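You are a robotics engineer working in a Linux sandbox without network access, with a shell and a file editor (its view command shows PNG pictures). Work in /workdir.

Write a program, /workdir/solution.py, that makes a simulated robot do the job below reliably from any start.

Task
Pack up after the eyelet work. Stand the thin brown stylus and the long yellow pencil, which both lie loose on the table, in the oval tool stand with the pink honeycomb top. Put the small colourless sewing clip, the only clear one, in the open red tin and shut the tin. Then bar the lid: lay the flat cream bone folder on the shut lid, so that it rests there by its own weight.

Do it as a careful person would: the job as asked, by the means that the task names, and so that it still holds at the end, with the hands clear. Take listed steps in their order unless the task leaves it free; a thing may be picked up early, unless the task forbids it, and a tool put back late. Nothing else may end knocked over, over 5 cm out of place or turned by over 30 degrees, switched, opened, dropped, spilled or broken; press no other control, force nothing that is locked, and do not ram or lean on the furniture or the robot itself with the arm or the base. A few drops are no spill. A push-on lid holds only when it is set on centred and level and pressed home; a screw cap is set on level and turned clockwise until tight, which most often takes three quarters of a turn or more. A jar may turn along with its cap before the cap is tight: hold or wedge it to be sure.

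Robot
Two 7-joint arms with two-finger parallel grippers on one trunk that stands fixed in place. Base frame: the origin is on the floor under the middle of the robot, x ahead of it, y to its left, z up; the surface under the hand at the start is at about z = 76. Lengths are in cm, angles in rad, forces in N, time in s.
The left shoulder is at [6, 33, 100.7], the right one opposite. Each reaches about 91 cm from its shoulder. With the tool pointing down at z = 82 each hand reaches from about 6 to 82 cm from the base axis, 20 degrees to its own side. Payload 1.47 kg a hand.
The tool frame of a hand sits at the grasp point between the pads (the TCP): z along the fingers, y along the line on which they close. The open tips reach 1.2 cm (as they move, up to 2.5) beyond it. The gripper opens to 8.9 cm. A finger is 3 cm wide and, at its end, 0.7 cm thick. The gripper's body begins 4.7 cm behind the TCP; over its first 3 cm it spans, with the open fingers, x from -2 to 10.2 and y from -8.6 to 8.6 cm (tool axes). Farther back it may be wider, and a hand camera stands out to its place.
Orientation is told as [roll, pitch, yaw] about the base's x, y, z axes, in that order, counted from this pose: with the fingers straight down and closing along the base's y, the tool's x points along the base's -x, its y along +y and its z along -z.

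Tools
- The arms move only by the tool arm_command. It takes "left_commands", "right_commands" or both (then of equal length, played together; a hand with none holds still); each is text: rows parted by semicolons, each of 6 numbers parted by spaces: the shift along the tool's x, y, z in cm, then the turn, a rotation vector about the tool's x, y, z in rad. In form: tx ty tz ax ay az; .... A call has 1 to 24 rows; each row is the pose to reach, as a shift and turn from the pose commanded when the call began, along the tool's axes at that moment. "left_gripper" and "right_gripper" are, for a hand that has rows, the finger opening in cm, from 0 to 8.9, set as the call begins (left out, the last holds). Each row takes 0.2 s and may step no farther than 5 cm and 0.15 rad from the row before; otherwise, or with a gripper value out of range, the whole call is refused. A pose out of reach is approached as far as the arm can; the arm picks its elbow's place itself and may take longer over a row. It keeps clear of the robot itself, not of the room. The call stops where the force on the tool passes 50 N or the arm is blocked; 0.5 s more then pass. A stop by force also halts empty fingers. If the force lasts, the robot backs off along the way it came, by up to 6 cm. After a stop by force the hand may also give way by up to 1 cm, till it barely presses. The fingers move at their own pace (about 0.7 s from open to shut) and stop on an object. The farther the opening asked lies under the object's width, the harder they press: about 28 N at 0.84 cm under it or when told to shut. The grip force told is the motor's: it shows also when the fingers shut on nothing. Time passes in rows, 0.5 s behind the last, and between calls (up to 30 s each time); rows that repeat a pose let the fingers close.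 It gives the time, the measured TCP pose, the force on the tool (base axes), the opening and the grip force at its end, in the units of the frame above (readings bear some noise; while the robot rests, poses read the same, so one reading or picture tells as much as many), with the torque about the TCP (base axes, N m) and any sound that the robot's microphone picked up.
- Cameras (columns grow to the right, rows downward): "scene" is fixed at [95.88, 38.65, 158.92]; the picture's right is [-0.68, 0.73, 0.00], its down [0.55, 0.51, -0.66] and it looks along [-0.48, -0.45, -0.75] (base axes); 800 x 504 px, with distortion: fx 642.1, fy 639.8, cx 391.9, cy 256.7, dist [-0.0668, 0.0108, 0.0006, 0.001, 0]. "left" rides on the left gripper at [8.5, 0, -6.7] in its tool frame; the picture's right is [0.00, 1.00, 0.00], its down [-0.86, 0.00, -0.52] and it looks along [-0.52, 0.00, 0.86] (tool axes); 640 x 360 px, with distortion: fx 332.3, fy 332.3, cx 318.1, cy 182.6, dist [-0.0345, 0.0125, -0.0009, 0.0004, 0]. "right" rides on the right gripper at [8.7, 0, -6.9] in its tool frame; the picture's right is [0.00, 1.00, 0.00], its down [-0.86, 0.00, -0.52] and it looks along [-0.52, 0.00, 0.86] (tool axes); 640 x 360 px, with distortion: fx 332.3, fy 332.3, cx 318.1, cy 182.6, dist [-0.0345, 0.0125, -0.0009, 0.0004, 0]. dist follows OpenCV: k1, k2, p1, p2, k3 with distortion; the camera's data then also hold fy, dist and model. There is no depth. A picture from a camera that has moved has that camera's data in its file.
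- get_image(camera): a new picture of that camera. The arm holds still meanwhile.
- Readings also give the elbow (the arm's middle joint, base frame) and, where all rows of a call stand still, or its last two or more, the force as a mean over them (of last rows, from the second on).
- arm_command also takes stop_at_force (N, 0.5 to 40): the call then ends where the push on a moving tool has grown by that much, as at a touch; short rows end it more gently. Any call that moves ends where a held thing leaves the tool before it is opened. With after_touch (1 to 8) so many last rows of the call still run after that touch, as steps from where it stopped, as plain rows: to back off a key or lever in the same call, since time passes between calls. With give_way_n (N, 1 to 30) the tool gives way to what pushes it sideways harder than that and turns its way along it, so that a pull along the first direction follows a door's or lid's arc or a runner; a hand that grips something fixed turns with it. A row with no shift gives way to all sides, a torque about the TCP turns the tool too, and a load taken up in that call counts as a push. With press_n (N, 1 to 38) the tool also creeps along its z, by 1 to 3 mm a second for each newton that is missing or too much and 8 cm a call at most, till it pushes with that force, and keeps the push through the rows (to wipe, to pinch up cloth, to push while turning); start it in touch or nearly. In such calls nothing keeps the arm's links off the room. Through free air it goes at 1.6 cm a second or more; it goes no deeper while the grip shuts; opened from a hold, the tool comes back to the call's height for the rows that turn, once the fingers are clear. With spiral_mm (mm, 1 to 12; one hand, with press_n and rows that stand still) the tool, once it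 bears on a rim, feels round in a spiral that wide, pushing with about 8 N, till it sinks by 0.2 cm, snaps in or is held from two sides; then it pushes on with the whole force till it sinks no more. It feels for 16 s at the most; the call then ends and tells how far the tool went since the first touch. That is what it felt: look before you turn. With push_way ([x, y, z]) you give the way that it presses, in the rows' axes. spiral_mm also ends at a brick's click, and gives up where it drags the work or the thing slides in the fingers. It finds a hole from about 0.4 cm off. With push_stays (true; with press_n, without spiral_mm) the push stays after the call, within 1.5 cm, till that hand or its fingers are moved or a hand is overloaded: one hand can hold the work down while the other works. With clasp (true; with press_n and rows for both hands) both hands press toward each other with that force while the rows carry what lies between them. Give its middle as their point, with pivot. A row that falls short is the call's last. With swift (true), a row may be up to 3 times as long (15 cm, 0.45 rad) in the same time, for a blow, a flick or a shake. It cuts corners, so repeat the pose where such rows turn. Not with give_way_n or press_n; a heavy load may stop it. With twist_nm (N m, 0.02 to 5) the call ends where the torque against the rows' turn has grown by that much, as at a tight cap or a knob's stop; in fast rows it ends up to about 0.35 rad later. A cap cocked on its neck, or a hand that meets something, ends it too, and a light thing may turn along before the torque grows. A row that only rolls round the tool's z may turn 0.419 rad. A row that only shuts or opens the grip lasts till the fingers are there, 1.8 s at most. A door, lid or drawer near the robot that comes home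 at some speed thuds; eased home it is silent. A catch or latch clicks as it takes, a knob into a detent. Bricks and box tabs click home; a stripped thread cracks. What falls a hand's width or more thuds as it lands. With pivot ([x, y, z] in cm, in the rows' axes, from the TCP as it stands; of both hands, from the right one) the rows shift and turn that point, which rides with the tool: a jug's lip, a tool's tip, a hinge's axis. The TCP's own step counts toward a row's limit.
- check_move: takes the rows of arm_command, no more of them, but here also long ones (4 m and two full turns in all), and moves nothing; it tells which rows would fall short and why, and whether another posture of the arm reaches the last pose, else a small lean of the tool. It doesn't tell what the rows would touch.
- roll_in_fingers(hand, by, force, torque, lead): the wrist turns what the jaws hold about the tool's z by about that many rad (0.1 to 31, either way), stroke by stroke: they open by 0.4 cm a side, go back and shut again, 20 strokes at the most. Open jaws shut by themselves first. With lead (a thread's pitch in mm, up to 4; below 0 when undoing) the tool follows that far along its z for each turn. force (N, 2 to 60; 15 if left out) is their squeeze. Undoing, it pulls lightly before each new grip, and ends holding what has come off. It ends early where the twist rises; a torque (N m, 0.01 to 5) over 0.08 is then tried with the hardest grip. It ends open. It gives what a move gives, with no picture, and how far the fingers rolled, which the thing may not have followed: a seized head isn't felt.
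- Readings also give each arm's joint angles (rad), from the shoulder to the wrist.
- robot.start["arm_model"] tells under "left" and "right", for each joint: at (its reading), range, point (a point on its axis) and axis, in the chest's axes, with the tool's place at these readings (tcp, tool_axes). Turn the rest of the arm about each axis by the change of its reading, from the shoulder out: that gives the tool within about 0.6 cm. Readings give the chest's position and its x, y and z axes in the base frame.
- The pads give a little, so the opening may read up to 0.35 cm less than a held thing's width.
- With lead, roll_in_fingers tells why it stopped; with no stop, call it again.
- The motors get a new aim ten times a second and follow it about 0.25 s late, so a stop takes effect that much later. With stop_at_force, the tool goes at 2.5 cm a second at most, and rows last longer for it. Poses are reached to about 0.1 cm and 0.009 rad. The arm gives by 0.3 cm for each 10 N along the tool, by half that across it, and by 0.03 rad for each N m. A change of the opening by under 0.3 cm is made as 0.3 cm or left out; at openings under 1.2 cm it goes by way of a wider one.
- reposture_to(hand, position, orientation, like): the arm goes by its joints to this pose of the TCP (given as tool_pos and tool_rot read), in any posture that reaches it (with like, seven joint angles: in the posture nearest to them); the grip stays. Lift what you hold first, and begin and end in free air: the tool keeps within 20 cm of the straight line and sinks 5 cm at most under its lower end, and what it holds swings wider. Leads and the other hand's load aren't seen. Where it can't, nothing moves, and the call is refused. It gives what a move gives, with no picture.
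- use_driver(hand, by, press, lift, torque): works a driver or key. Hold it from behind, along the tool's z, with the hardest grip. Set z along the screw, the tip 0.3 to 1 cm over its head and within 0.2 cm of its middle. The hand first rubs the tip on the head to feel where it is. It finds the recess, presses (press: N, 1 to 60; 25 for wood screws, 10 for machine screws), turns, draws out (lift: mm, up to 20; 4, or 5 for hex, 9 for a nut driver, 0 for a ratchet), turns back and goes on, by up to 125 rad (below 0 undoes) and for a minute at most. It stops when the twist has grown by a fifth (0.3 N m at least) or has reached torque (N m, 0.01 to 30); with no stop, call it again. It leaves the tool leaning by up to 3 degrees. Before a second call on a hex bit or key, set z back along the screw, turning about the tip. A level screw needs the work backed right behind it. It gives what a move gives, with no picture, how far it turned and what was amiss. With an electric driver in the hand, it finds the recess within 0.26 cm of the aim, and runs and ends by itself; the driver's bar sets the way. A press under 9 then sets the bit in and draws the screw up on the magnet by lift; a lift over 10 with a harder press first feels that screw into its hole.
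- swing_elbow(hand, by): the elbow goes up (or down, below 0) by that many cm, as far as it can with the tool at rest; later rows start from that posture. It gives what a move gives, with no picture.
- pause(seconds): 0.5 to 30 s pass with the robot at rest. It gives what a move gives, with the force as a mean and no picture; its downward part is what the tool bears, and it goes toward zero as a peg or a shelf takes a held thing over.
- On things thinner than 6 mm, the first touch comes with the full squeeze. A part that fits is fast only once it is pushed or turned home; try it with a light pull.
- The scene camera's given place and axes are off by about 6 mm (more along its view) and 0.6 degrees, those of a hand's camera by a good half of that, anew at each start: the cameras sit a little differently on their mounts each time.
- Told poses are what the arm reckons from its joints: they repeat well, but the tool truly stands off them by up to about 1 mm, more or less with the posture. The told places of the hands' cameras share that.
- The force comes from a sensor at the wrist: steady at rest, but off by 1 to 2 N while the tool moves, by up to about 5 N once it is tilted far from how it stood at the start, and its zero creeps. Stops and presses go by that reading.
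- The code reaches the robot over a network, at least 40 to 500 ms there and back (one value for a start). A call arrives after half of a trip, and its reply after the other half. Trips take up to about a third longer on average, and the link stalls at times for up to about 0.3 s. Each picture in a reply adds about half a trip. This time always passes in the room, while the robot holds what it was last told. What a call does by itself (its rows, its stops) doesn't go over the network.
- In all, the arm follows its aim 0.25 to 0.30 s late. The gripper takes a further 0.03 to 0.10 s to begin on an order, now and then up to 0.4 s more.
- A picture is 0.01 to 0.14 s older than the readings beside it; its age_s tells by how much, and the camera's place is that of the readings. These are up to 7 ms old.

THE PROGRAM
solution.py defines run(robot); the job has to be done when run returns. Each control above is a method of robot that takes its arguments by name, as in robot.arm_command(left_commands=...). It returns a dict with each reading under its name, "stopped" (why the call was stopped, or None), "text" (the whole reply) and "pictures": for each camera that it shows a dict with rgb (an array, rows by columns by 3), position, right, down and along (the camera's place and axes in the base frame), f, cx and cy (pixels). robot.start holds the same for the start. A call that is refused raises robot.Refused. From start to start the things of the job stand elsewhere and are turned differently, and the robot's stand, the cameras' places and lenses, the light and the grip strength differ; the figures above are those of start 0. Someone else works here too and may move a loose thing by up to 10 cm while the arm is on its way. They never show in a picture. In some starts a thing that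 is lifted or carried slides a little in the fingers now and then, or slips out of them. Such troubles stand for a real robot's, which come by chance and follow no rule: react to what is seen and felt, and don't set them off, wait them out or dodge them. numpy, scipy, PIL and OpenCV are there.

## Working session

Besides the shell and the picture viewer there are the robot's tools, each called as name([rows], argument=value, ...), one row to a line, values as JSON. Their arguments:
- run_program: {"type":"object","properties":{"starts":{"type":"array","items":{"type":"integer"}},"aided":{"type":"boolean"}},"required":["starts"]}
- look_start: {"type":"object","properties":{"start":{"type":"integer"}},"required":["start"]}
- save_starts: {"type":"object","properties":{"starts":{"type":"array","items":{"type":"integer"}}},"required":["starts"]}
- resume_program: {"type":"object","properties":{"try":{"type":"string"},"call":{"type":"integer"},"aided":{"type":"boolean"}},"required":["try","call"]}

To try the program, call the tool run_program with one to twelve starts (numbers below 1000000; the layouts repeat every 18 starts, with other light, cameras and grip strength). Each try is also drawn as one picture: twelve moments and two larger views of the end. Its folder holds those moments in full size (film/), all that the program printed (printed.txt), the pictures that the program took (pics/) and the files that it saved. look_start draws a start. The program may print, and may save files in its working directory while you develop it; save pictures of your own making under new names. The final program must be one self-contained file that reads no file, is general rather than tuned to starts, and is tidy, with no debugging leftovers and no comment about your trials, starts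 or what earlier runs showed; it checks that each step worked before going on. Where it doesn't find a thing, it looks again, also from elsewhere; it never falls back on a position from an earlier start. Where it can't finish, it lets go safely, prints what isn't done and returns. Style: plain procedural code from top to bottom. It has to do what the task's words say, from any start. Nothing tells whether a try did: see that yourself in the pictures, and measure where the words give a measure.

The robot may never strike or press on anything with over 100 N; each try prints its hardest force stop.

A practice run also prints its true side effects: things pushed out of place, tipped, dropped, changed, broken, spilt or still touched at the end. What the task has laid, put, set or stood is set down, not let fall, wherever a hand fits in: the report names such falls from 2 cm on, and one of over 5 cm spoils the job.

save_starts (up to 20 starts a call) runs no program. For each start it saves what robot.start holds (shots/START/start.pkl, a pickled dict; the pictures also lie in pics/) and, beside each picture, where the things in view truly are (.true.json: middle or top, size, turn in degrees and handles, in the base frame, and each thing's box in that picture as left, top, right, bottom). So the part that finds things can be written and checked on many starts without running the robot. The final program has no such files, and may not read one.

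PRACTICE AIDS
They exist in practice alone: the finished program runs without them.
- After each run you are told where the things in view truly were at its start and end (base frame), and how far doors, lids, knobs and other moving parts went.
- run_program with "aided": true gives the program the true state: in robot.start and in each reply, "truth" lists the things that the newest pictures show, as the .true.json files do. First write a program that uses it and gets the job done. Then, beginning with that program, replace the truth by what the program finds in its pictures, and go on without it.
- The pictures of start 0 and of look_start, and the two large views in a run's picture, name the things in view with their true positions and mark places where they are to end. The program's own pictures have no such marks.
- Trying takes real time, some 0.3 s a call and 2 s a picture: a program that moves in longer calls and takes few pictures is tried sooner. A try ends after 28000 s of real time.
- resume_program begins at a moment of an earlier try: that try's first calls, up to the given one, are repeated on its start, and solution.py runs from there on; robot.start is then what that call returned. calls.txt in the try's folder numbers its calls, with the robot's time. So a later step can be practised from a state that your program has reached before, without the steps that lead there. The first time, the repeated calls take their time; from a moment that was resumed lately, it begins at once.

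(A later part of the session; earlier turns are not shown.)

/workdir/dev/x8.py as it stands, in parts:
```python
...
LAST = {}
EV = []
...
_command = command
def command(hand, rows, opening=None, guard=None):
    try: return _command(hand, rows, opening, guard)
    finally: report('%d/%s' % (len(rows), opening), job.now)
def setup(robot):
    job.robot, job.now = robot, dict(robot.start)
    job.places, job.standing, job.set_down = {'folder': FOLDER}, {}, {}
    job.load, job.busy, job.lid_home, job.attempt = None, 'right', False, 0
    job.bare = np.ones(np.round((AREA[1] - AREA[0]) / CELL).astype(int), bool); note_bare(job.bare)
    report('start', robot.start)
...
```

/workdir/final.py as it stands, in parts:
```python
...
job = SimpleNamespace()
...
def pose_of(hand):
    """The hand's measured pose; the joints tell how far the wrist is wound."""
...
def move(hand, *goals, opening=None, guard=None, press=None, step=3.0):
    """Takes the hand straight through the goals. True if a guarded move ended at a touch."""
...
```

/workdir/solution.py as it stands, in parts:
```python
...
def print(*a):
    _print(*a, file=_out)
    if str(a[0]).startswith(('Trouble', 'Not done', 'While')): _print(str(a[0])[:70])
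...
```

View /workdir/runs/031_start122/film.png

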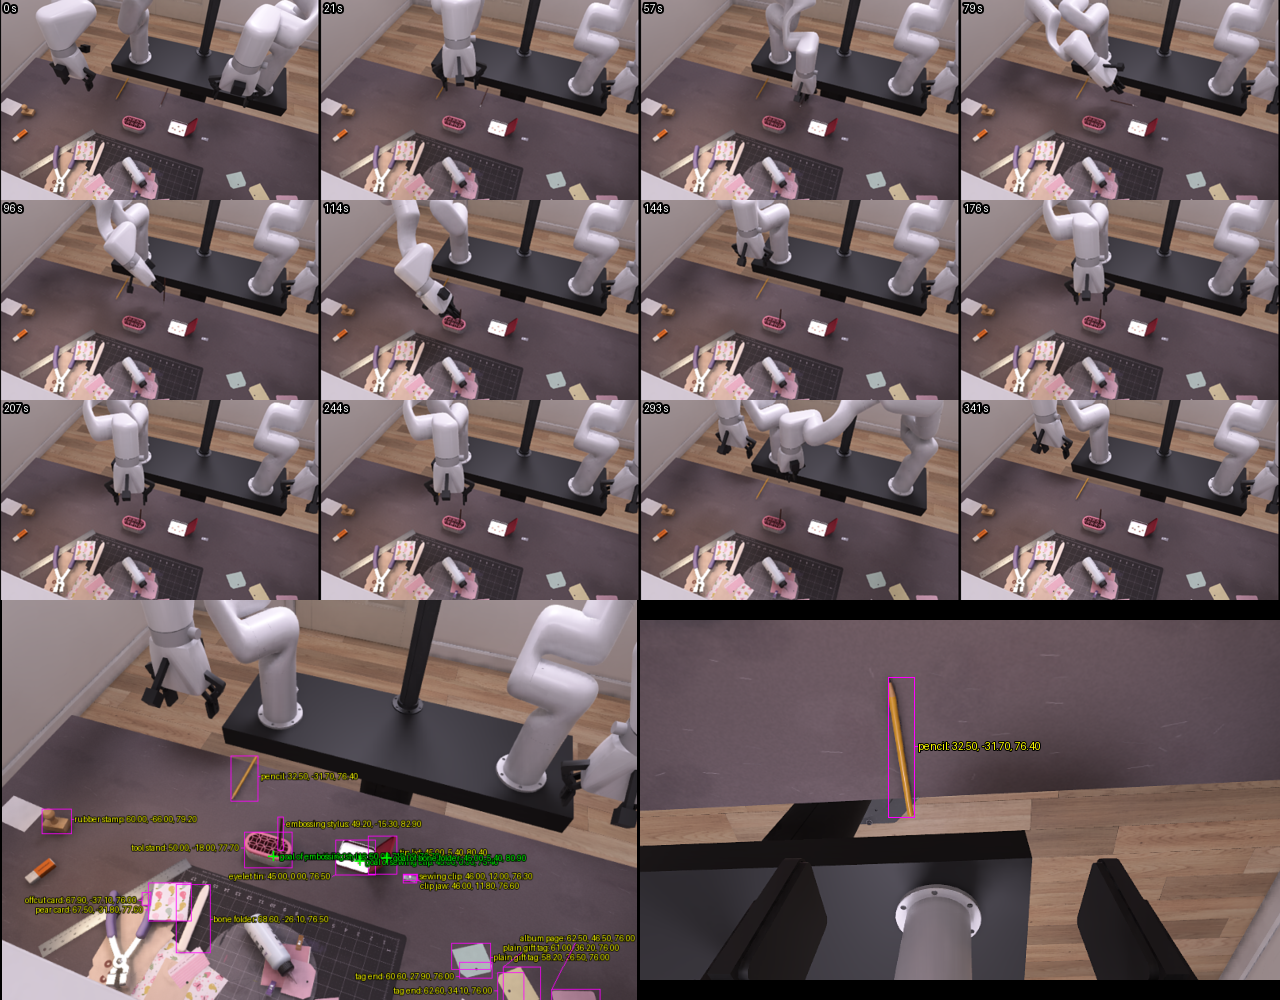

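```bash
cd /workdir && sed -n '/Done: shut the tin/,$p' runs/031_start131/log.txt | grep -v match | cut -c1-250 | sed 's/lay_folder.//; s/free_folder.//' | head -48
```

```text
Done: shut the tin
   289.8 find/look/travel/park/travel/move l 8 [ 35.03  38.06 100.05  -0.     0.01  -0.  ] w 8.88 F [0.2, 0.0, 0.3]   
   293.2 find/look/travel/move r 14 [71.45 -8.64 96.87  0.36  0.71  0.27] w 8.88 F [0.0, 0.2, -0.5]   
   296.0 find/look/travel/move r 2 [71.57 -8.66 91.48  0.36  0.72  0.26] w 8.88 F [0.1, 0.2, -1.0]   
  PIC p24_find-look offset [-0.15  0.13 -0.49] real 502
     recognise ('folder', array([78.44, -6.2 ,  0.11]), ([78.6, -6.1, 76.5], -174.0, 0))
     plan ('right', (np.float32(-3.6), 0, 0.3), array([74.46, -6.62,  0.11]))
   297.7 draw_out_folder/travel/move r 2 [71.58 -8.65 95.68  0.36  0.72  0.26] w 8.88 F [0.3, 0.4, -0.9]   
   299.9 draw_out_folder/travel/move r 8 [74.93 -6.59 95.73  0.11  0.3   0.03] w 0.0 F [0.0, -0.2, -0.8]   
   305.8 draw_out_folder/travel/move r 5 [74.92 -6.58 82.48  0.11  0.3   0.03] w 0.0 F [0.0, 0.5, -0.9]   
   307.2 draw_out_folder/lower/move r 1 [74.93 -6.57 80.55  0.11  0.3   0.03] w 0.0 F [-0.3, 0.3, -0.7]   
   310.5 draw_out_folder/lower/move r 15 [75.   -6.6  79.5   0.11  0.3   0.03] w 0.0 F [-0.1, 0.1, -0.3] stopped in row  
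     lower -0.05
  MOVED bone folder [78.6, -6.2, 76.5] -174.0 -> [75.0, -6.5, 76.5] -174.0 0
   313.9 draw_out_folder/move r 14 [71.31 -6.9  79.5   0.1   0.3   0.03] w 0.0 F [1.7, 0.5, 4.0]   
   316.1 find/look/travel/move r 7 [71.19 -6.95 97.81  0.11  0.3   0.03] w 0.0 F [0.2, 0.2, -0.7]   
   317.9 find/look/travel/move r 6 [68.22 -9.02 98.16  0.37  0.66  0.25] w 8.88 F [0.2, 0.2, -0.8]   
   320.3 find/look/travel/move r 2 [68.11 -9.01 93.83  0.37  0.66  0.26] w 8.88 F [0.1, 0.6, -0.9]   
  PIC p25_find-look offset [-0.15  0.13 -0.49] real 554
     recognise ('folder', array([74.5 , -6.55,  3.25]), ([74.8, -6.5, 76.5], -174.0, 0))
     plan ('right', (np.float64(3.0), 3.141592653589793, 0.15), array([54.87, 19.88,  3.91]))
   322.5 pinch/travel/move r 2 [68.11 -9.07 98.24  0.37  0.66  0.26] w 8.88 F [-0.3, 0.6, -0.8]   
   325.0 pinch/travel/move r 8 [71.79 -6.81 98.2   0.11  0.14  0.02] w 3.17 F [-0.2, 0.2, -0.4]   
   331.7 pinch/travel/move r 6 [71.91 -6.93 82.9   0.11  0.15  0.01] w 3.17 F [0.1, 0.2, -0.3]   
   333.5 pinch/lower/move r 1 [71.78 -6.8  79.93  0.12  0.16  0.02] w 3.17 F [-0.1, 0.1, -0.4]   
   335.4 pinch/lower/move r 7 [71.82 -6.88 78.86  0.11  0.15  0.02] w 3.17 F [-0.3, -0.1, -0.3] stopped in row  
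     lower -0.06
   336.4 pinch/set_opening r 1 [71.83 -6.87 78.9   0.11  0.15  0.02] w 1.84 F [-0.1, 0.0, 0.5]   
   337.9 pinch/move r 4 [71.81 -6.81 80.37  0.11  0.15  0.02] w 1.84 F [-0.2, 0.4, -0.5]   ([74.8, -6.4, 77.9], -174.0, 1)
   339.4 follow/travel/move r 4 [71.76 -6.84 85.52  0.11  0.15  0.02] w 1.84 F [-0.1, 0.4, -0.8]   ([74.7, -6.5, 83.1], -174.0, 1)
   341.7 follow/travel/move r 16 [69.55  7.25 85.46  0.38  0.13  0.05] w 1.84 F [0.0, 0.1, -0.7]  ['right hand out of reach, approached as far as the arm can: row 7 (row 7: the arm is stretched; short by 1.4 cm and 0.017 rad)'] ([72.3, 8.4
Trouble: the right arm fell short
   342.6 put_back/travel/move r 1 [69.51  7.29 85.45  0.38  0.13  0.05] w 1.84 F [-0.1, 0.3, -0.5]   ([72.2, 8.4, 83.0], -158.0, 1)
   344.4 put_back/travel/move r 6 [71.8  -6.8  85.48  0.11  0.15  0.02] w 1.84 F [-0.5, 0.4, -0.6]   ([74.8, -6.4, 83.1], -174.0, 0)
   346.4 put_back/travel/move r 2 [71.85 -6.91 81.84  0.11  0.15  0.02] w 1.84 F [-0.1, 0.3, -0.6]   ([74.8, -6.6, 79.4], -174.0, 1)
   347.8 put_back/lower/move r 1 [71.86 -6.89 79.94  0.11  0.14  0.02] w 1.84 F [0.0, 0.6, -0.6]   ([74.8, -6.5, 77.5], -174.0, 1)
   349.9 put_back/lower/move r 7 [71.85 -6.91 78.91  0.11  0.15  0.03] w 1.84 F [-0.2, 0.5, -0.4] stopped in row  ([74.8, -6.5, 76.5], -173.0, 0)
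     lower 0.01
   350.9 put_back/let_go/set_opening r 1 [71.85 -6.91 78.9   0.11  0.15  0.03] w 3.08 F [-0.1, 0.4, -0.5]   
   353.1 folder_on_lid/look/travel/move r 7 [71.81 -6.78 98.75  0.11  0.15  0.03] w 3.12 F [0.1, 0.2, -0.3]   
   356.1 folder_on_lid/look/travel/move r 12 [50.92 15.51 98.65  0.83  0.47  0.5 ] w 8.88 F [-0.5, 0.5, -0.7]   
   359.8 folder_on_lid/look/travel/move r 3 [50.69 15.52 91.01  0.82  0.46  0.5 ] w 8.88 F [-0.3, 0.6, -0.5]   
  PIC p26_folder_on_lid-look offset [-0.15  0.13 -0.49] real 622
     recognise ('shut tin', array([54.86, 19.77,  1.57]), ([55.0, 19.9, 76.5], -90.0, 0))
     recognise ('folder', None, ([74.8, -6.5, 76.5], -174.0, 0))
   361.9 find/look/travel/move r 3 [50.68 15.48 98.24  0.82  0.46  0.5 ] w 8.88 F [-0.4, 0.6, -0.4]   
   364.5 find/look/travel/move r 10 [68.23 -8.92 98.25  0.37  0.66  0.26] w 8.88 F [-0.5, 0.8, -0.4]   
   366.9 find/look/travel/move r 2 [68.18 -9.02 93.93  0.37  0.67  0.25] w 8.88 F [-0.2, 0.8, -0.7]   
```

```bash
cd /workdir && for s in 125 121; do echo == $s; sed -n '/Done: shut the tin/,$p' runs/031_start$s/log.txt | grep -E "thud|MOVED|plan|lower|draw_out_folder/move|pinch/set|pinch/move|Trouble" | cut -c1-220 | sed 's/lay_folder.//; s/free_folder.//' | head -32; done; grep -c thud runs/031_*/log.txt
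```

```text
== 125
     plan ('right', (np.float32(3.6), 3.141592653589793, 0.15), array([ 64.3 , -26.48,   3.24]))
   354.8 draw_out_folder/lower/move r 1 [ 65.01 -26.39  80.45   0.1    0.15   0.02] w 0.0 F [0.1, -0.2, -0.6]   
   358.4 draw_out_folder/lower/move r 16 [ 65.02 -26.44  79.37   0.1    0.15   0.02] w 0.0 F [-0.6, -0.1, 0.8] stopped in row ['heard: thud, thud'] 
     lower -0.05
  MOVED bone folder [68.6, -26.1, 76.5] -174.0 -> [64.8, -26.5, 76.5] -174.0 0
   362.1 draw_out_folder/move r 14 [ 61.19 -26.79  79.37   0.1    0.15   0.02] w 0.0 F [1.2, 0.0, 2.4]  ['heard: thud'] 
     plan ('right', (np.float64(2.5), 3.141592653589793, 0), array([44.83, -0.17,  3.91]))
   380.4 pinch/lower/move r 2 [ 62.11 -26.66  79.75   0.1    0.     0.01] w 3.12 F [-0.2, 0.4, 0.3]   
   382.5 pinch/lower/move r 7 [ 62.02 -26.69  78.65   0.1   -0.     0.  ] w 3.12 F [0.0, 0.1, 0.4] stopped in row  
     lower -0.07
   383.9 pinch/set_opening r 1 [ 62.02 -26.68  78.7    0.1   -0.     0.  ] w 1.85 F [0.1, -0.1, 1.1]   
   385.6 pinch/move r 4 [ 62.04 -26.73  80.16   0.1   -0.     0.  ] w 1.85 F [-0.1, -0.1, -0.2]   ([64.8, -26.4, 77.9], -174.0, 0)
   395.4 lower/move r 1 [43.04 -1.91 80.67  0.78  0.   -0.  ] w 1.85 F [0.1, 0.0, -0.2]   ([45.0, 0.0, 78.5], -136.0, 0)
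   397.5 lower/move r 7 [43.13 -1.92 79.76  0.78 -0.01  0.  ] w 1.85 F [-0.2, 0.0, 1.2] stopped in row  ([45.1, 0.0, 77.5], -136.0, 0)
     lower 0.09
  MOVED sewing clip [43.4, -1.6, 76.6] -61.0 -> [43.8, -2.1, 76.6] -59.0 12
== 121
     plan ('right', (np.float32(3.6), 3.141592653589793, 0.3), array([ 79.51, -26.48,   3.25]))
   335.7 draw_out_folder/lower/move r 1 [ 80.03 -26.5   80.61   0.11   0.3    0.03] w 0.0 F [-0.2, -0.1, -0.2]   
   339.4 draw_out_folder/lower/move r 16 [ 80.01 -26.4   79.53   0.11   0.3    0.03] w 0.0 F [-0.5, 0.3, 0.3] stopped in row ['heard: thud, thud, thud'] 
     lower -0.02
  MOVED bone folder [83.6, -26.1, 76.5] -174.0 -> [79.9, -26.6, 76.5] -174.0 0
   343.1 draw_out_folder/move r 14 [ 76.21 -26.83  79.54   0.11   0.3    0.03] w 0.0 F [0.6, 0.5, 3.6]  ['heard: thud'] 
     plan ('right', (np.float64(3.5), 3.141592653589793, 0.15), array([60.07, -0.12,  3.15]))
   364.7 pinch/lower/move r 1 [ 76.57 -26.85  79.95   0.11   0.15   0.02] w 3.12 F [-0.1, 0.0, -0.3]   
   366.8 pinch/lower/move r 7 [ 76.53 -26.83  78.88   0.11   0.15   0.02] w 3.15 F [0.1, 0.1, 0.7] stopped in row  
     lower -0.04
   368.2 pinch/set_opening r 1 [ 76.54 -26.84  78.92   0.11   0.15   0.02] w 1.82 F [0.1, -0.4, 0.6]   
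   369.8 pinch/move r 4 [ 76.53 -26.83  80.4    0.11   0.15   0.02] w 1.82 F [0.0, 0.0, 0.1]   ([79.7, -26.5, 77.9], -175.0, 0)
  MOVED bone folder [79.7, -26.5, 77.9] -175.0 -> [79.9, -27.0, 76.5] -168.0 180
Trouble: the folder slipped out of the fingers
     plan ('right', (np.float64(3.5), 3.141592653589793, 0.15), array([59.98, -0.06,  3.15]))
   411.0 pinch/lower/move r 1 [ 76.82 -27.56  79.93   0.21   0.14   0.03] w 3.15 F [-0.1, 0.0, -0.1]   
   413.1 pinch/lower/move r 7 [ 76.85 -27.59  78.88   0.21   0.15   0.03] w 3.15 F [-0.2, 0.4, 0.4] stopped in row  
     lower -0.04
   414.3 pinch/set_opening r 1 [ 76.85 -27.58  78.93   0.21   0.15   0.03] w 1.82 F [-0.1, 0.8, 1.1]   
   416.1 pinch/move r 4 [ 76.82 -27.62  80.41   0.21   0.15   0.03] w 1.82 F [-0.3, 0.6, -0.2]   ([79.9, -27.0, 77.9], -169.0, 180)
  MOVED bone folder [79.9, -26.9, 82.9] -169.0 -> [70.0, -5.0, 76.4] -131.0 179
Trouble: the folder slipped out of the fingers
     plan ('right', (np.float64(0.5), 3.141592653589793, 0.15), array([60.  , -0.07,  3.93]))
   455.9 pinch/lower/move r 1 [69.91 -5.03 79.99  0.86  0.1   0.11] w 3.15 F [-0.4, 0.1, -0.5]   
   458.2 pinch/lower/move r 8 [69.8  -4.99 78.68  0.86  0.1   0.12] w 3.15 F [-0.1, 0.6, 0.1] stopped in row  
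     lower -0.24
   459.5 pinch/set_opening r 1 [69.81 -5.   78.73  0.86  0.1   0.12] w 1.82 F [0.1, -0.1, 0.4]   
   461.1 pinch/move r 4 [69.74 -4.94 80.17  0.86  0.1   0.12] w 1.82 F [-0.3, 0.0, -0.5]   ([69.8, -4.8, 77.8], -132.0, 179)
   468.8 lower/move r 1 [59.8  -0.28 80.76  0.79  0.11  0.1 ] w 1.82 F [-0.5, 0.3, -0.3]   ([59.8, -0.1, 78.4], -136.0, 178)
   470.8 lower/move r 6 [59.89 -0.23 79.99  0.79  0.11  0.1 ] w 1.82 F [0.5, -0.2, 0.7] stopped in row  ([59.9, -0.1, 77.6], -135.0, 178)
     lower 0.12
runs/031_start120/log.txt:0
runs/031_start121/log.txt:2
runs/031_start122/log.txt:0
runs/031_start123/log.txt:0
runs/031_start124/log.txt:0
runs/031_start125/log.txt:2
runs/031_start126/log.txt:0
runs/031_start127/log.txt:0
runs/031_start128/log.txt:1
runs/031_start131/log.txt:0
runs/031_start136/log.txt:0
runs/031_start137/log.txt:0
```

```bash
cd /workdir && grep -E " (354.8|358.4) s" runs/031_start125/calls.txt; grep -E " (335.7|339.4) s" runs/031_start121/calls.txt; cat > dev/x8b.py <<'E'
FOLDER = np.array([68.6, -26.1, 3.24])
def fol():
    return [v for kk, v in LAST.items() if kk[0][:4] == 'bone'][0].tolist()
def say(tag):
    print(tag, pose_of('right')[:3], job.now['right_wrist_force'], fol(), ' '.join(EV)[:300]); EV.clear()
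def run(robot):
    setup(robot)
    here = pose_of('right')
    for z in (79.7, 79.55, 79.47, 79.42, 79.37, 79.32, 79.27, 79.22, 79.17, 79.1):
        t0 = time.time()
        move('right', np.r_[here[:2], z, here[3:]], step=0.1)
        say('z %.2f real %.1f' % (z, time.time() - t0))
E
sed -i 's/def command(hand, rows, opening=None, guard=None):/def command(hand, rows, opening=None, guard=None, press=None):/; s/_command(hand, rows, opening, guard)/_command(hand, rows, opening, guard, press)/' dev/x8.py
cat final.py dev/x8.py dev/x8b.py > solution.py
```

```text
156 354.8 s arm_command
157 358.4 s arm_command
145 335.7 s arm_command
146 339.4 s arm_command
```

```bash
cd /workdir; ls; ls src dev; wc -l src/*; cat src/a_head.py; cat src/c_motion.py
```

```text
dev
final.py
pics
runs
shots
solution.py
src
start0
dev:
a.png
b.png
base.py
build.sh
e1.py
e2.py
e3.py
e4.py
geo.py
h0.png
hooks.py
lib.py
m0.png
m1.png
m2.png
mont.py
show.py
t1.py
t10.py
t11.py
t12.py
t13.py
t14.py
t15.py
t16.py
t17.py
t18.py
t19.py
t2.py
t20.py
t21.py
t22.py
t3.py
t4.py
t5.py
t6.py
t7.py
t8.py
t9.py
tab.py
tins.pkl
x1.py
x5.py
x6.py
x6b.py
x7.py
x7b.py
x8.py
x8b.py

src:
a_head.py
b_vision.py
c_motion.py
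d_steps.py
   51 src/a_head.py
  411 src/b_vision.py
  345 src/c_motion.py
  412 src/d_steps.py
 1219 total
"""Pack up after the eyelet work: stylus and pencil into the stand, clip into the tin, lid shut, folder on the lid.

Lengths are in cm and angles in rad. A thing's place is (x, y, yaw) on the table. A hand's pose is
(x, y, z, spin, lean x, lean y): spin is the side on which its camera stands, lean is the way in
which the fingers point, with the angle from the vertical as its length.
"""
from itertools import product
from types import SimpleNamespace

import cv2
import numpy as np
from scipy import ndimage, optimize
from scipy.spatial.transform import Rotation

# The table and the things
TABLE = 76.0
AREA, CELL = np.array([[20.0, -55.0], [95.0, 55.0]]), 0.5     # the part of the room that is searched and mapped
CLUTTER_TOP = TABLE + 5.0
STAND_TOP, STAND_FLOOR = TABLE + 3.4, TABLE + 0.4
HOLES = [(0.4 + 1.8 * k, 0.3) for k in (-2, -1, 0, 1)]        # the whole diamond holes, in the stand's axes
TIN_RIM, TIN_TOP, HINGE, LID_OPEN = TABLE + 1.0, TABLE + 1.15, 3.7, np.radians(115)
RODS = {"stylus": {"length": 13.0, "cone": 2.27, "width": 0.56, "grip": 8.5, "play": 0.33},   # play: towards a hole's corner
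        "pencil": {"length": 15.0, "cone": 1.77, "width": 0.72, "grip": 8.8, "play": 0.17}}
BOXES = {"stylus": [(0, 13.0, 0.56, 0.6)],                    # how far along the thing, length, width, height
         "pencil": [(0, 15.0, 0.72, 0.7)],
         "clip": [(0, 2.7, 1.0, 0.7)],
         "folder": [(0, 14.5, 1.85, 0.8)],
         "stand": [(0, 10.3, 5.3, 3.4)],
         "open tin": [(0, 7.4, 6.5, 1.0), (4.6, 1.6, 6.5, 4.5), (6.2, 1.6, 6.5, 7.9)],
         "shut tin": [(0, 7.4, 6.5, 1.15)]}

# The robot
SIDE = {"left": 1, "right": -1}
SHOULDER = {hand: np.array([6.0, 33.0 * side, 100.7]) for hand, side in SIDE.items()}
CAMERA, VIEW = np.array([8.6, 0.0, -6.8]), np.array([-0.52, 0.0, 0.854])                    # in the tool's axes
PAST_FINGERS = np.array([-0.35, 0.0, 0.937])                  # a line of sight that clears the fingers
FINGER_END, FINGER_HALF, OPEN = 2.52, 1.5, 8.9
FINGER_EDGES = [((1.5, 0.75, -0.5), (1.5, 0.75, 0.8)), ((1.5, 0.6, 0.94), (1.5, 0.3, 0.94)),  # an open finger's outline,
                ((0.9, 0, 0.98), (-0.9, 0, 0.98)), ((-1.42, 0, 0.6), (-1.42, 0, -1.0))]       # with y from its pad
UP = np.array([0, 0, 1.0, 0, 0, 0])
SLANT, TILTS, GAP = np.pi / 4, (0, 0.15, 0.3, 0.45, 0.6), 1.3
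SEARCH = [np.array(spot) for spot in ((46.0, 20.0), (44.0, -16.0), (70.0, -6.0), (68.0, 22.0))]
TRIES = 6

job = SimpleNamespace()


class Trouble(Exception):
    """A step didn't go as it should; it is begun again from a new look."""


# ---------------------------------------------------------------- poses and room

def bearing(hand, point):
    return np.arctan2(point[1] - SHOULDER[hand][1], point[0] - SHOULDER[hand][0])


def nearer_hand(point):
    return "left" if point[1] > 0 else "right"


def hand_axes(pose):
    c, s = heading(pose[3])
    return Rotation.from_rotvec([pose[5], -pose[4], 0]).as_matrix() @ np.array([[c, s, 0], [s, -c, 0], [0, 0, -1]])


def pose_of(hand):
    """The hand's measured pose; the joints tell how far the wrist is wound."""
    tcp, joints = job.now[hand + "_tool_pos"], job.now[hand + "_joint angles"]
    axes = Rotation.from_euler("xyz", job.now[hand + "_tool_rot"]).as_matrix() * [-1, 1, -1]
    lean = axes[:2, 2] / np.sinc(np.arccos(min(-axes[2, 2], 1)) / np.pi)
    x = Rotation.from_rotvec([-lean[1], lean[0], 0]).apply(axes[:, 0])
    wound = bearing(hand, tcp) + SIDE[hand] * (joints[4] + joints[6])
    return np.r_[tcp, wound + wrap(np.arctan2(x[1], x[0]) - wound), lean]


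def in_base(pose, points):
    return pose[:3] + np.asarray(points) @ hand_axes(pose).T


def in_tool(pose, points):
    return (points - pose[:3]) @ hand_axes(pose)


def pose_with(point, carried, turn):
    """The pose with this spin and lean that brings a point carried by the tool to a point of the room."""
    return np.r_[point - in_base(np.r_[0, 0, 0, turn], carried), turn]


def pinch_pose(hand, place, grip, floor):
    """The pose in which the fingers stand on the floor astride a thing; grip is (how far along it, turn, tilt)."""
    along, turn, tilt = grip
    spot = on_thing(place, along, 0, floor)
    spin = bearing(hand, spot) + wrap(place[2] + turn - bearing(hand, spot))
    spot[:2] -= heading(spin) * np.sign(tilt) * ramp(tilt, SLANT, 0)     # a tilted pad bears a little ahead of its corner
    return pose_with(spot, [-FINGER_HALF * np.sign(tilt), 0, FINGER_END], np.r_[spin, tilt * heading(spin)])


def strain(hand, pose):
    """By how many cm a pose lies outside what the arm does with ease."""
    fingers = hand_axes(pose)[:, 2]
    wrist = pose[:3] - 24.7 * fingers - SHOULDER[hand]
    reach = np.hypot(wrist @ fingers, np.linalg.norm(np.cross(wrist, fingers)) - 7.6)
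    return np.maximum([reach - 62, 22 - reach, 18 - wrist[0], 20 * (abs(pose[3] - bearing(hand, pose)) - 2.6)], 0).sum()


def hand_points(opening):
    """Points over the fingers, the gripper's body with its camera, and the wrist, in the tool's axes."""
    half = opening / 2
    slices = [(FINGER_END, -1.5, 1.5, half + 0.7), (0.8, -1.5, 1.5, half + 1.4), (-1.0, -1.5, 1.5, half + 2.2),
              (-3.0, -1.5, 1.5, half + 3.2), (-4.0, -2, 10.2, half + 4.2), (-8, -4.5, 11, 7), (-14, -6, 7, 6), (-22, -7, 7, 7)]
    return np.array([(x, y, z) for z, back, front, side in slices
                     for x in np.linspace(back, front, int((front - back) / 1.4) + 2)
                     for y in np.linspace(-side, side, int(side / 0.7) + 2)])


def cells(points):
    index = np.clip(np.round((points[..., :2] - AREA[0]) / CELL).astype(int), 0, np.array(job.bare.shape) - 1)
    return index[..., 0], index[..., 1]


def note_bare(bare):
    """Adds to the map of bare table; the rest is clutter, but for what lies before the table's front edge."""
    job.bare |= bare
    before_edge = ~np.maximum.accumulate(job.bare, 0) & job.bare.any(0)
    job.from_clutter = ndimage.distance_transform_edt(job.bare | before_edge, CELL)


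def top_at(points, margin, clutter=True, but=()):
    """The height of whatever may be within margin of these points."""
    top = np.where(clutter & (job.from_clutter[cells(points)] < margin), CLUTTER_TOP, TABLE)
    for name, place in job.places.items():
        a, b = in_thing(place, points)
        for along, length, width, height in BOXES[name] * (name not in but):
            top = np.maximum(top, TABLE + height * (outline(a - along, b, length, width, 0) < margin))
    for foot, end in job.standing.values():
        for point in np.linspace(foot, end, 6):
            top = np.maximum(top, (point[2] + 1.5) * (np.linalg.norm(points[..., :2] - point[:2], axis=-1) < margin + 0.6))
    return top


def lack(pose, points, margin, **what):
    """By how much the hand would have to rise for these points of it to clear everything."""
    points = in_base(pose, points)
    return (top_at(points, margin, **what) - points[:, 2]).max()


def raised(pose, points, margin):
    """The pose, raised if need be so that these points of the hand are well clear of everything."""
    return pose + UP * max(lack(pose, points, margin) + 1.5, 0)


# ---------------------------------------------------------------- moving

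def command(hand, rows, opening=None, guard=None, press=None):
    """Plays the rows. True if they ended at a touch that was guarded for."""
    order = {hand + "_commands": "; ".join(" ".join(f"{value:.4f}" for value in row) for row in rows),
             hand + "_gripper": opening, "stop_at_force": guard, "press_n": press}
    try:
        reply = job.robot.arm_command(**{key: value for key, value in order.items() if value is not None})
    except job.robot.Refused as refusal:
        raise Trouble(f"a move was refused: {refusal}")
    job.now.update(reply)
    stopped = reply["stopped"] or ""
    if job.load and ("left the tool" in stopped or reply[hand + "_width"] < 0.3):
        name, job.load = job.load.name, None
        job.places[name], job.set_down[name] = np.append(pose_of(hand)[:2], 0), False
        raise Trouble(f"the {name} slipped out of the fingers")
    if stopped and guard is None:
        raise Trouble(stopped)
    return bool(stopped)


def set_opening(hand, opening):
    command(hand, [np.zeros(6)], opening)


def move(hand, *goals, opening=None, guard=None, press=None, step=3.0):
    """Takes the hand straight through the goals. True if a guarded move ended at a touch."""
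    path = [pose_of(hand)]
    for goal in goals:
        change = goal - path[-1]
        count = int(max(np.linalg.norm(change[:3]) / step, (abs(change[3]) + np.linalg.norm(change[4:])) / 0.12)) + 1
        path += list(np.linspace(path[-1], goal, count + 1)[1:])
    for first in range(1, len(path), 22):
        here, poses = pose_of(hand), path[first:first + 22]
        turns = Rotation.from_matrix([hand_axes(here).T @ hand_axes(pose) for pose in poses]).as_rotvec()
        if command(hand, np.hstack([in_tool(here, np.array(poses)[:, :3]), turns]), opening, guard, press):
            return True
        short = np.abs(pose_of(hand) - poses[-1])
        free = not job.load and pose_of(hand)[2] > CLUTTER_TOP + 8
        if short[:3].max() > (6 if free else 1.2) or short[3:].max() > 0.12:
            raise Trouble(f"the {hand} arm fell short")
    return False


def travel(hand, goal, opening=None):
    """Takes the hand to the goal over or round what is in the way; a load is kept low. The other hand makes room first."""
    if job.busy not in (None, hand):
        park(job.busy)
    job.busy = hand
    start = pose_of(hand)
    points = hand_points(max(job.now[hand + "_width"], opening or 0))
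    if job.load:
        points = np.vstack([points, job.load.points])
    aside = np.r_[heading(np.arctan2(goal[0] - start[0], start[1] - goal[1])), 0, 0, 0, 0]
    routes = []
    for detour in (0, -5, 5, -9, 9) if job.load else (0,):
        via = (start + goal) / 2 + detour * aside
        poses = np.vstack([np.linspace(start, via, 14), np.linspace(via, goal, 14)])
        height = max(pose[2] + lack(pose, points, 1.5 if job.load else 8) for pose in poses) + (1.5 if job.load else 2.5)
        routes.append((height + 0.15 * abs(detour) + strain(hand, via), height, via))
    _, height, via = min(routes, key=lambda route: route[0])
    start_high, via_high, goal_high = (pose + UP * max(height - pose[2], 0) for pose in (start, via, goal))
    if start_high[2] > start[2]:
        move(hand, start_high, step=1.5 if job.load else 3.0)
    move(hand, via_high, goal_high, opening=opening, step=2.5 if job.load else 3.5)
    if goal_high[2] > goal[2] and move(hand, goal, guard=6):
        raise Trouble("the hand met something on its way down")


def park(hand):
    travel(hand, np.array([35, 38 * SIDE[hand], 100, 0, 0, 0.0]), OPEN)
    job.busy = None


def lower(hand, pose, beyond, guard, step=0.25):
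    """Lowers the hand to the pose and beyond, until it touches; how far above the pose that is."""
    if pose_of(hand)[2] < pose[2] + 1.5 or not move(hand, pose + UP, guard=guard + 2):
        move(hand, pose - UP * beyond, guard=guard, step=step)
    return pose_of(hand)[2] - pose[2]


def pinch(hand, name, pose):
    """Sets the fingers down astride a thing, shuts them on it and lifts it a little."""
    place, (_, length, width, _) = job.places[name], BOXES[name][0]
    travel(hand, pose + UP * 4, width + GAP)
    if lower(hand, pose, 0.7, 2) > 0.3:
        raise Trouble(f"a finger met something beside the {name}")
    set_opening(hand, 0)
    if abs(job.now[hand + "_width"] - width) > 0.45:
        set_opening(hand, width + GAP)
        raise Trouble(f"the fingers didn't get the {name}")
    here = pose_of(hand)
    points = on_thing(place, np.linspace(-length / 2, length / 2, 12), 0, TABLE + here[2] - pose[2])
    job.load = SimpleNamespace(name=name, place=job.places.pop(name), pose=here, points=in_tool(here, points) * [1, 0, 1])
    move(hand, here + UP * 1.5, step=0.5)


def let_go(hand, place=None, gap=GAP):
    load, job.load = job.load, None
    job.set_down[load.name] = True
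    if place is not None:
        job.places[load.name] = place
    set_opening(hand, job.now[hand + "_width"] + gap)


def put_back():
    """Sets down what the hand still holds: where it was taken from or, failing that, right below."""
    hand, load = job.busy, job.load
    for pose in (load.pose, np.r_[pose_of(hand)[:2], load.pose[2], pose_of(hand)[3:]]) if load else ():
        try:
            if pose is load.pose:
                travel(hand, pose + UP * 3)
            lower(hand, pose, 0.5, 3)
            let_go(hand, load.place + np.append(pose[:2] - load.pose[:2], 0))
        except Trouble as trouble:
            print(f"While putting the {load.name} back: {trouble}")
        if not job.load:
            return


def plan(name, grips, floor, targets, target_floor, tilts=TILTS):
    """The hand, grip and target with which a thing is taken and set down with the least strain and crowding."""
    points = hand_points(BOXES[name][0][2] + GAP)

    def cost(hand, pose):
        crowding = sum(max(lack(pose, points, margin, clutter=False, but=[name]) - 0.05, 0) for margin in (0.2, 1.2))
        return (3 * strain(hand, pose) + strain(hand, pose + UP * 15) + 3 * crowding
                + 0.03 * distance(pose, SHOULDER[hand]) + 0.3 * abs(pose[3] - bearing(hand, pose)))

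    takes, options = [], []
    for hand, (along, extra), turn, tilt in product(SIDE, grips, (0, np.pi), tilts):
        grip = (along, turn, tilt)
        pose = pinch_pose(hand, job.places[name], grip, floor)
        takes.append((cost(hand, pose) + extra + 3 * tilt, hand, grip, pose[3]))
    for (taking, hand, grip, spin), target in product(sorted(takes)[:40], targets):
        pose = pinch_pose(hand, target, grip, target_floor)
        options.append((taking + cost(hand, pose) + 0.4 * abs(pose[3] - spin), hand, grip, target))
    return min(options, key=lambda option: option[0])[1:]


# ---------------------------------------------------------------- looking

def take_in(hand, raw):
    """Makes a picture ready for use, and learns from it about the camera and the table."""
    pose, opening = pose_of(hand), job.now[hand + "_width"]
    shot = (raw, pose[:3], hand_axes(pose), opening)
    if opening > OPEN - 0.1 and len(job.shots[hand]) < 8:
        job.shots[hand].append(shot)
        job.offset[hand] = camera_offset(job.shots[hand])
    pic = prepare(raw, job.table_colour[hand], job.offset[hand], *shot[1:])
    if not job.load and pic["along"][2] < -0.8:
        note_bare(bare_table(pic))
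    return pic


def picture(hand):
    return take_in(hand, job.robot.get_image(camera=hand)["pictures"][hand])


def look(hand, target, nearest, turn=0.0):
    """A picture of a spot of the table, from as near as there is room."""
    way = bearing(hand, target)
    tilt = np.interp(distance(target, SHOULDER[hand]), [28, 55, 80], [0, 0.45, 0.8])
    for far in np.arange(nearest, 46, 2.0):
        pose = pose_with(np.append(target[:2], TABLE), CAMERA + far * VIEW, np.r_[way + turn, tilt * heading(way)])
        if lack(pose, hand_points(OPEN), 2.5) < -1:
            break
    travel(hand, pose, OPEN)
    return picture(hand)


def side_views(hand, target, ways):
    """For each way, the easiest pose that looks along it and down at the target; the easiest of them come first."""
    leans = np.arange(-0.9, 1, 0.15)
    poses = [pose_with(target, CAMERA + 28 * VIEW, turn)
             for turn in product(bearing(hand, target) + np.arange(-2.4, 2.5, 0.4), leans, leans) if np.hypot(*turn[1:]) < 1.1]
    sights = np.array([hand_axes(pose)[:2] @ VIEW for pose in poses])
    efforts = np.array([3 * strain(hand, pose) + 3 * np.hypot(*pose[4:]) + 0.5 * abs(pose[3] - pose_of(hand)[3]) for pose in poses])
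    costs = np.array([efforts + 40 * np.linalg.norm(sights - 0.66 * heading(way), axis=1) for way in ways])
    return [poses[row.argmin()] for row in sorted(costs, key=min)]


def sighting(pic, name, around):
    """Where a picture from afar shows something much like the thing, with the score; or None."""
    place, score = match(pic, name, around, 22)
    front_edge = AREA[0, 0] + CELL * np.argmax(job.bare.sum(1) > 20)
    inside = np.all((AREA[0] < place[:2]) & (place[:2] < AREA[1] - 5)) and place[0] > front_edge - 4 * (name in RODS)
    return (score, place) if inside and score > 0.6 * LOOKS[name][4] else None


def guesses(name):
    """Places at which the thing may be: where it was last, then whatever new looks turn up, near there and all round."""
    last = [job.places[name]] if name in job.places else []
    yield from last
    for turn in (0, 0.9):
        for spot in last + sorted(SEARCH, key=lambda spot: distance(spot, last[0]) if last else 0):
            seen = sighting(look(nearer_hand(spot), spot, 36, turn), name, spot)
            if seen:
                yield seen[1]


def crosses_stand(name, place):
    """Whether a rod that lay at this place would run into the stand: so looks one that stands in it."""
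    line = on_thing(place, np.linspace(-0.5, 0.5, 15) * RODS[name]["length"], 0, TABLE)
    return stand_edge(*in_thing(job.places["stand"], line)).min() < -0.3


def find(name, hand=None):
    """The thing's place from a close look, and that picture."""
    for count, guess in enumerate(guesses(name)):
        for _ in range(3):
            easy = hand and distance(guess, SHOULDER[hand]) < 78
            pic = look(hand if easy else nearer_hand(guess), guess, LOOKS[name][5], (0, -0.8, 0.8)[count % 3])
            if name == "clip":
                pic = without(pic, on_thing(job.places["open tin"], [-4, -4, 4, 4], [-3.5, 3.5, 3.5, -3.5], TIN_RIM))
            place = recognise(pic, name, guess, 11)
            if place is None or (name in RODS and crosses_stand(name, place)):
                break
            note_place(name, place)
            if distance(place, guess) < 2.5:
                return place, pic
            guess = place
    raise Trouble(f"the {name} wasn't found")


def note_place(name, place):
    """Remembers a thing's place; what stands in the stand goes with it, and the ground under a thing is no clutter."""
    if name == "stand" and job.standing:
        job.standing = {rod: on_thing(place, *in_thing(job.places[name], ends), ends[:, 2]) for rod, ends in job.standing.items()}
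    job.places[name] = place
    a, b = in_thing(place, np.moveaxis(np.indices(job.bare.shape), 0, -1) * CELL + AREA[0])
    for along, length, width, height in BOXES[name] * (name != "folder"):
        note_bare(outline(a - along, b, length, width, 0) < 1.2 + 0.3 * height)


def survey():
    """A first, rough look over the table."""
    pics = [(look(nearer_hand(spot), spot, 38), spot) for spot in SEARCH[:3]]
    for name in ("stand", "open tin", "stylus", "pencil", "clip", "folder"):
        seen = [found for found in (sighting(pic, name, spot) for pic, spot in pics) if found]
        if seen:
            note_place(name, max(seen, key=lambda found: found[0])[1])
```

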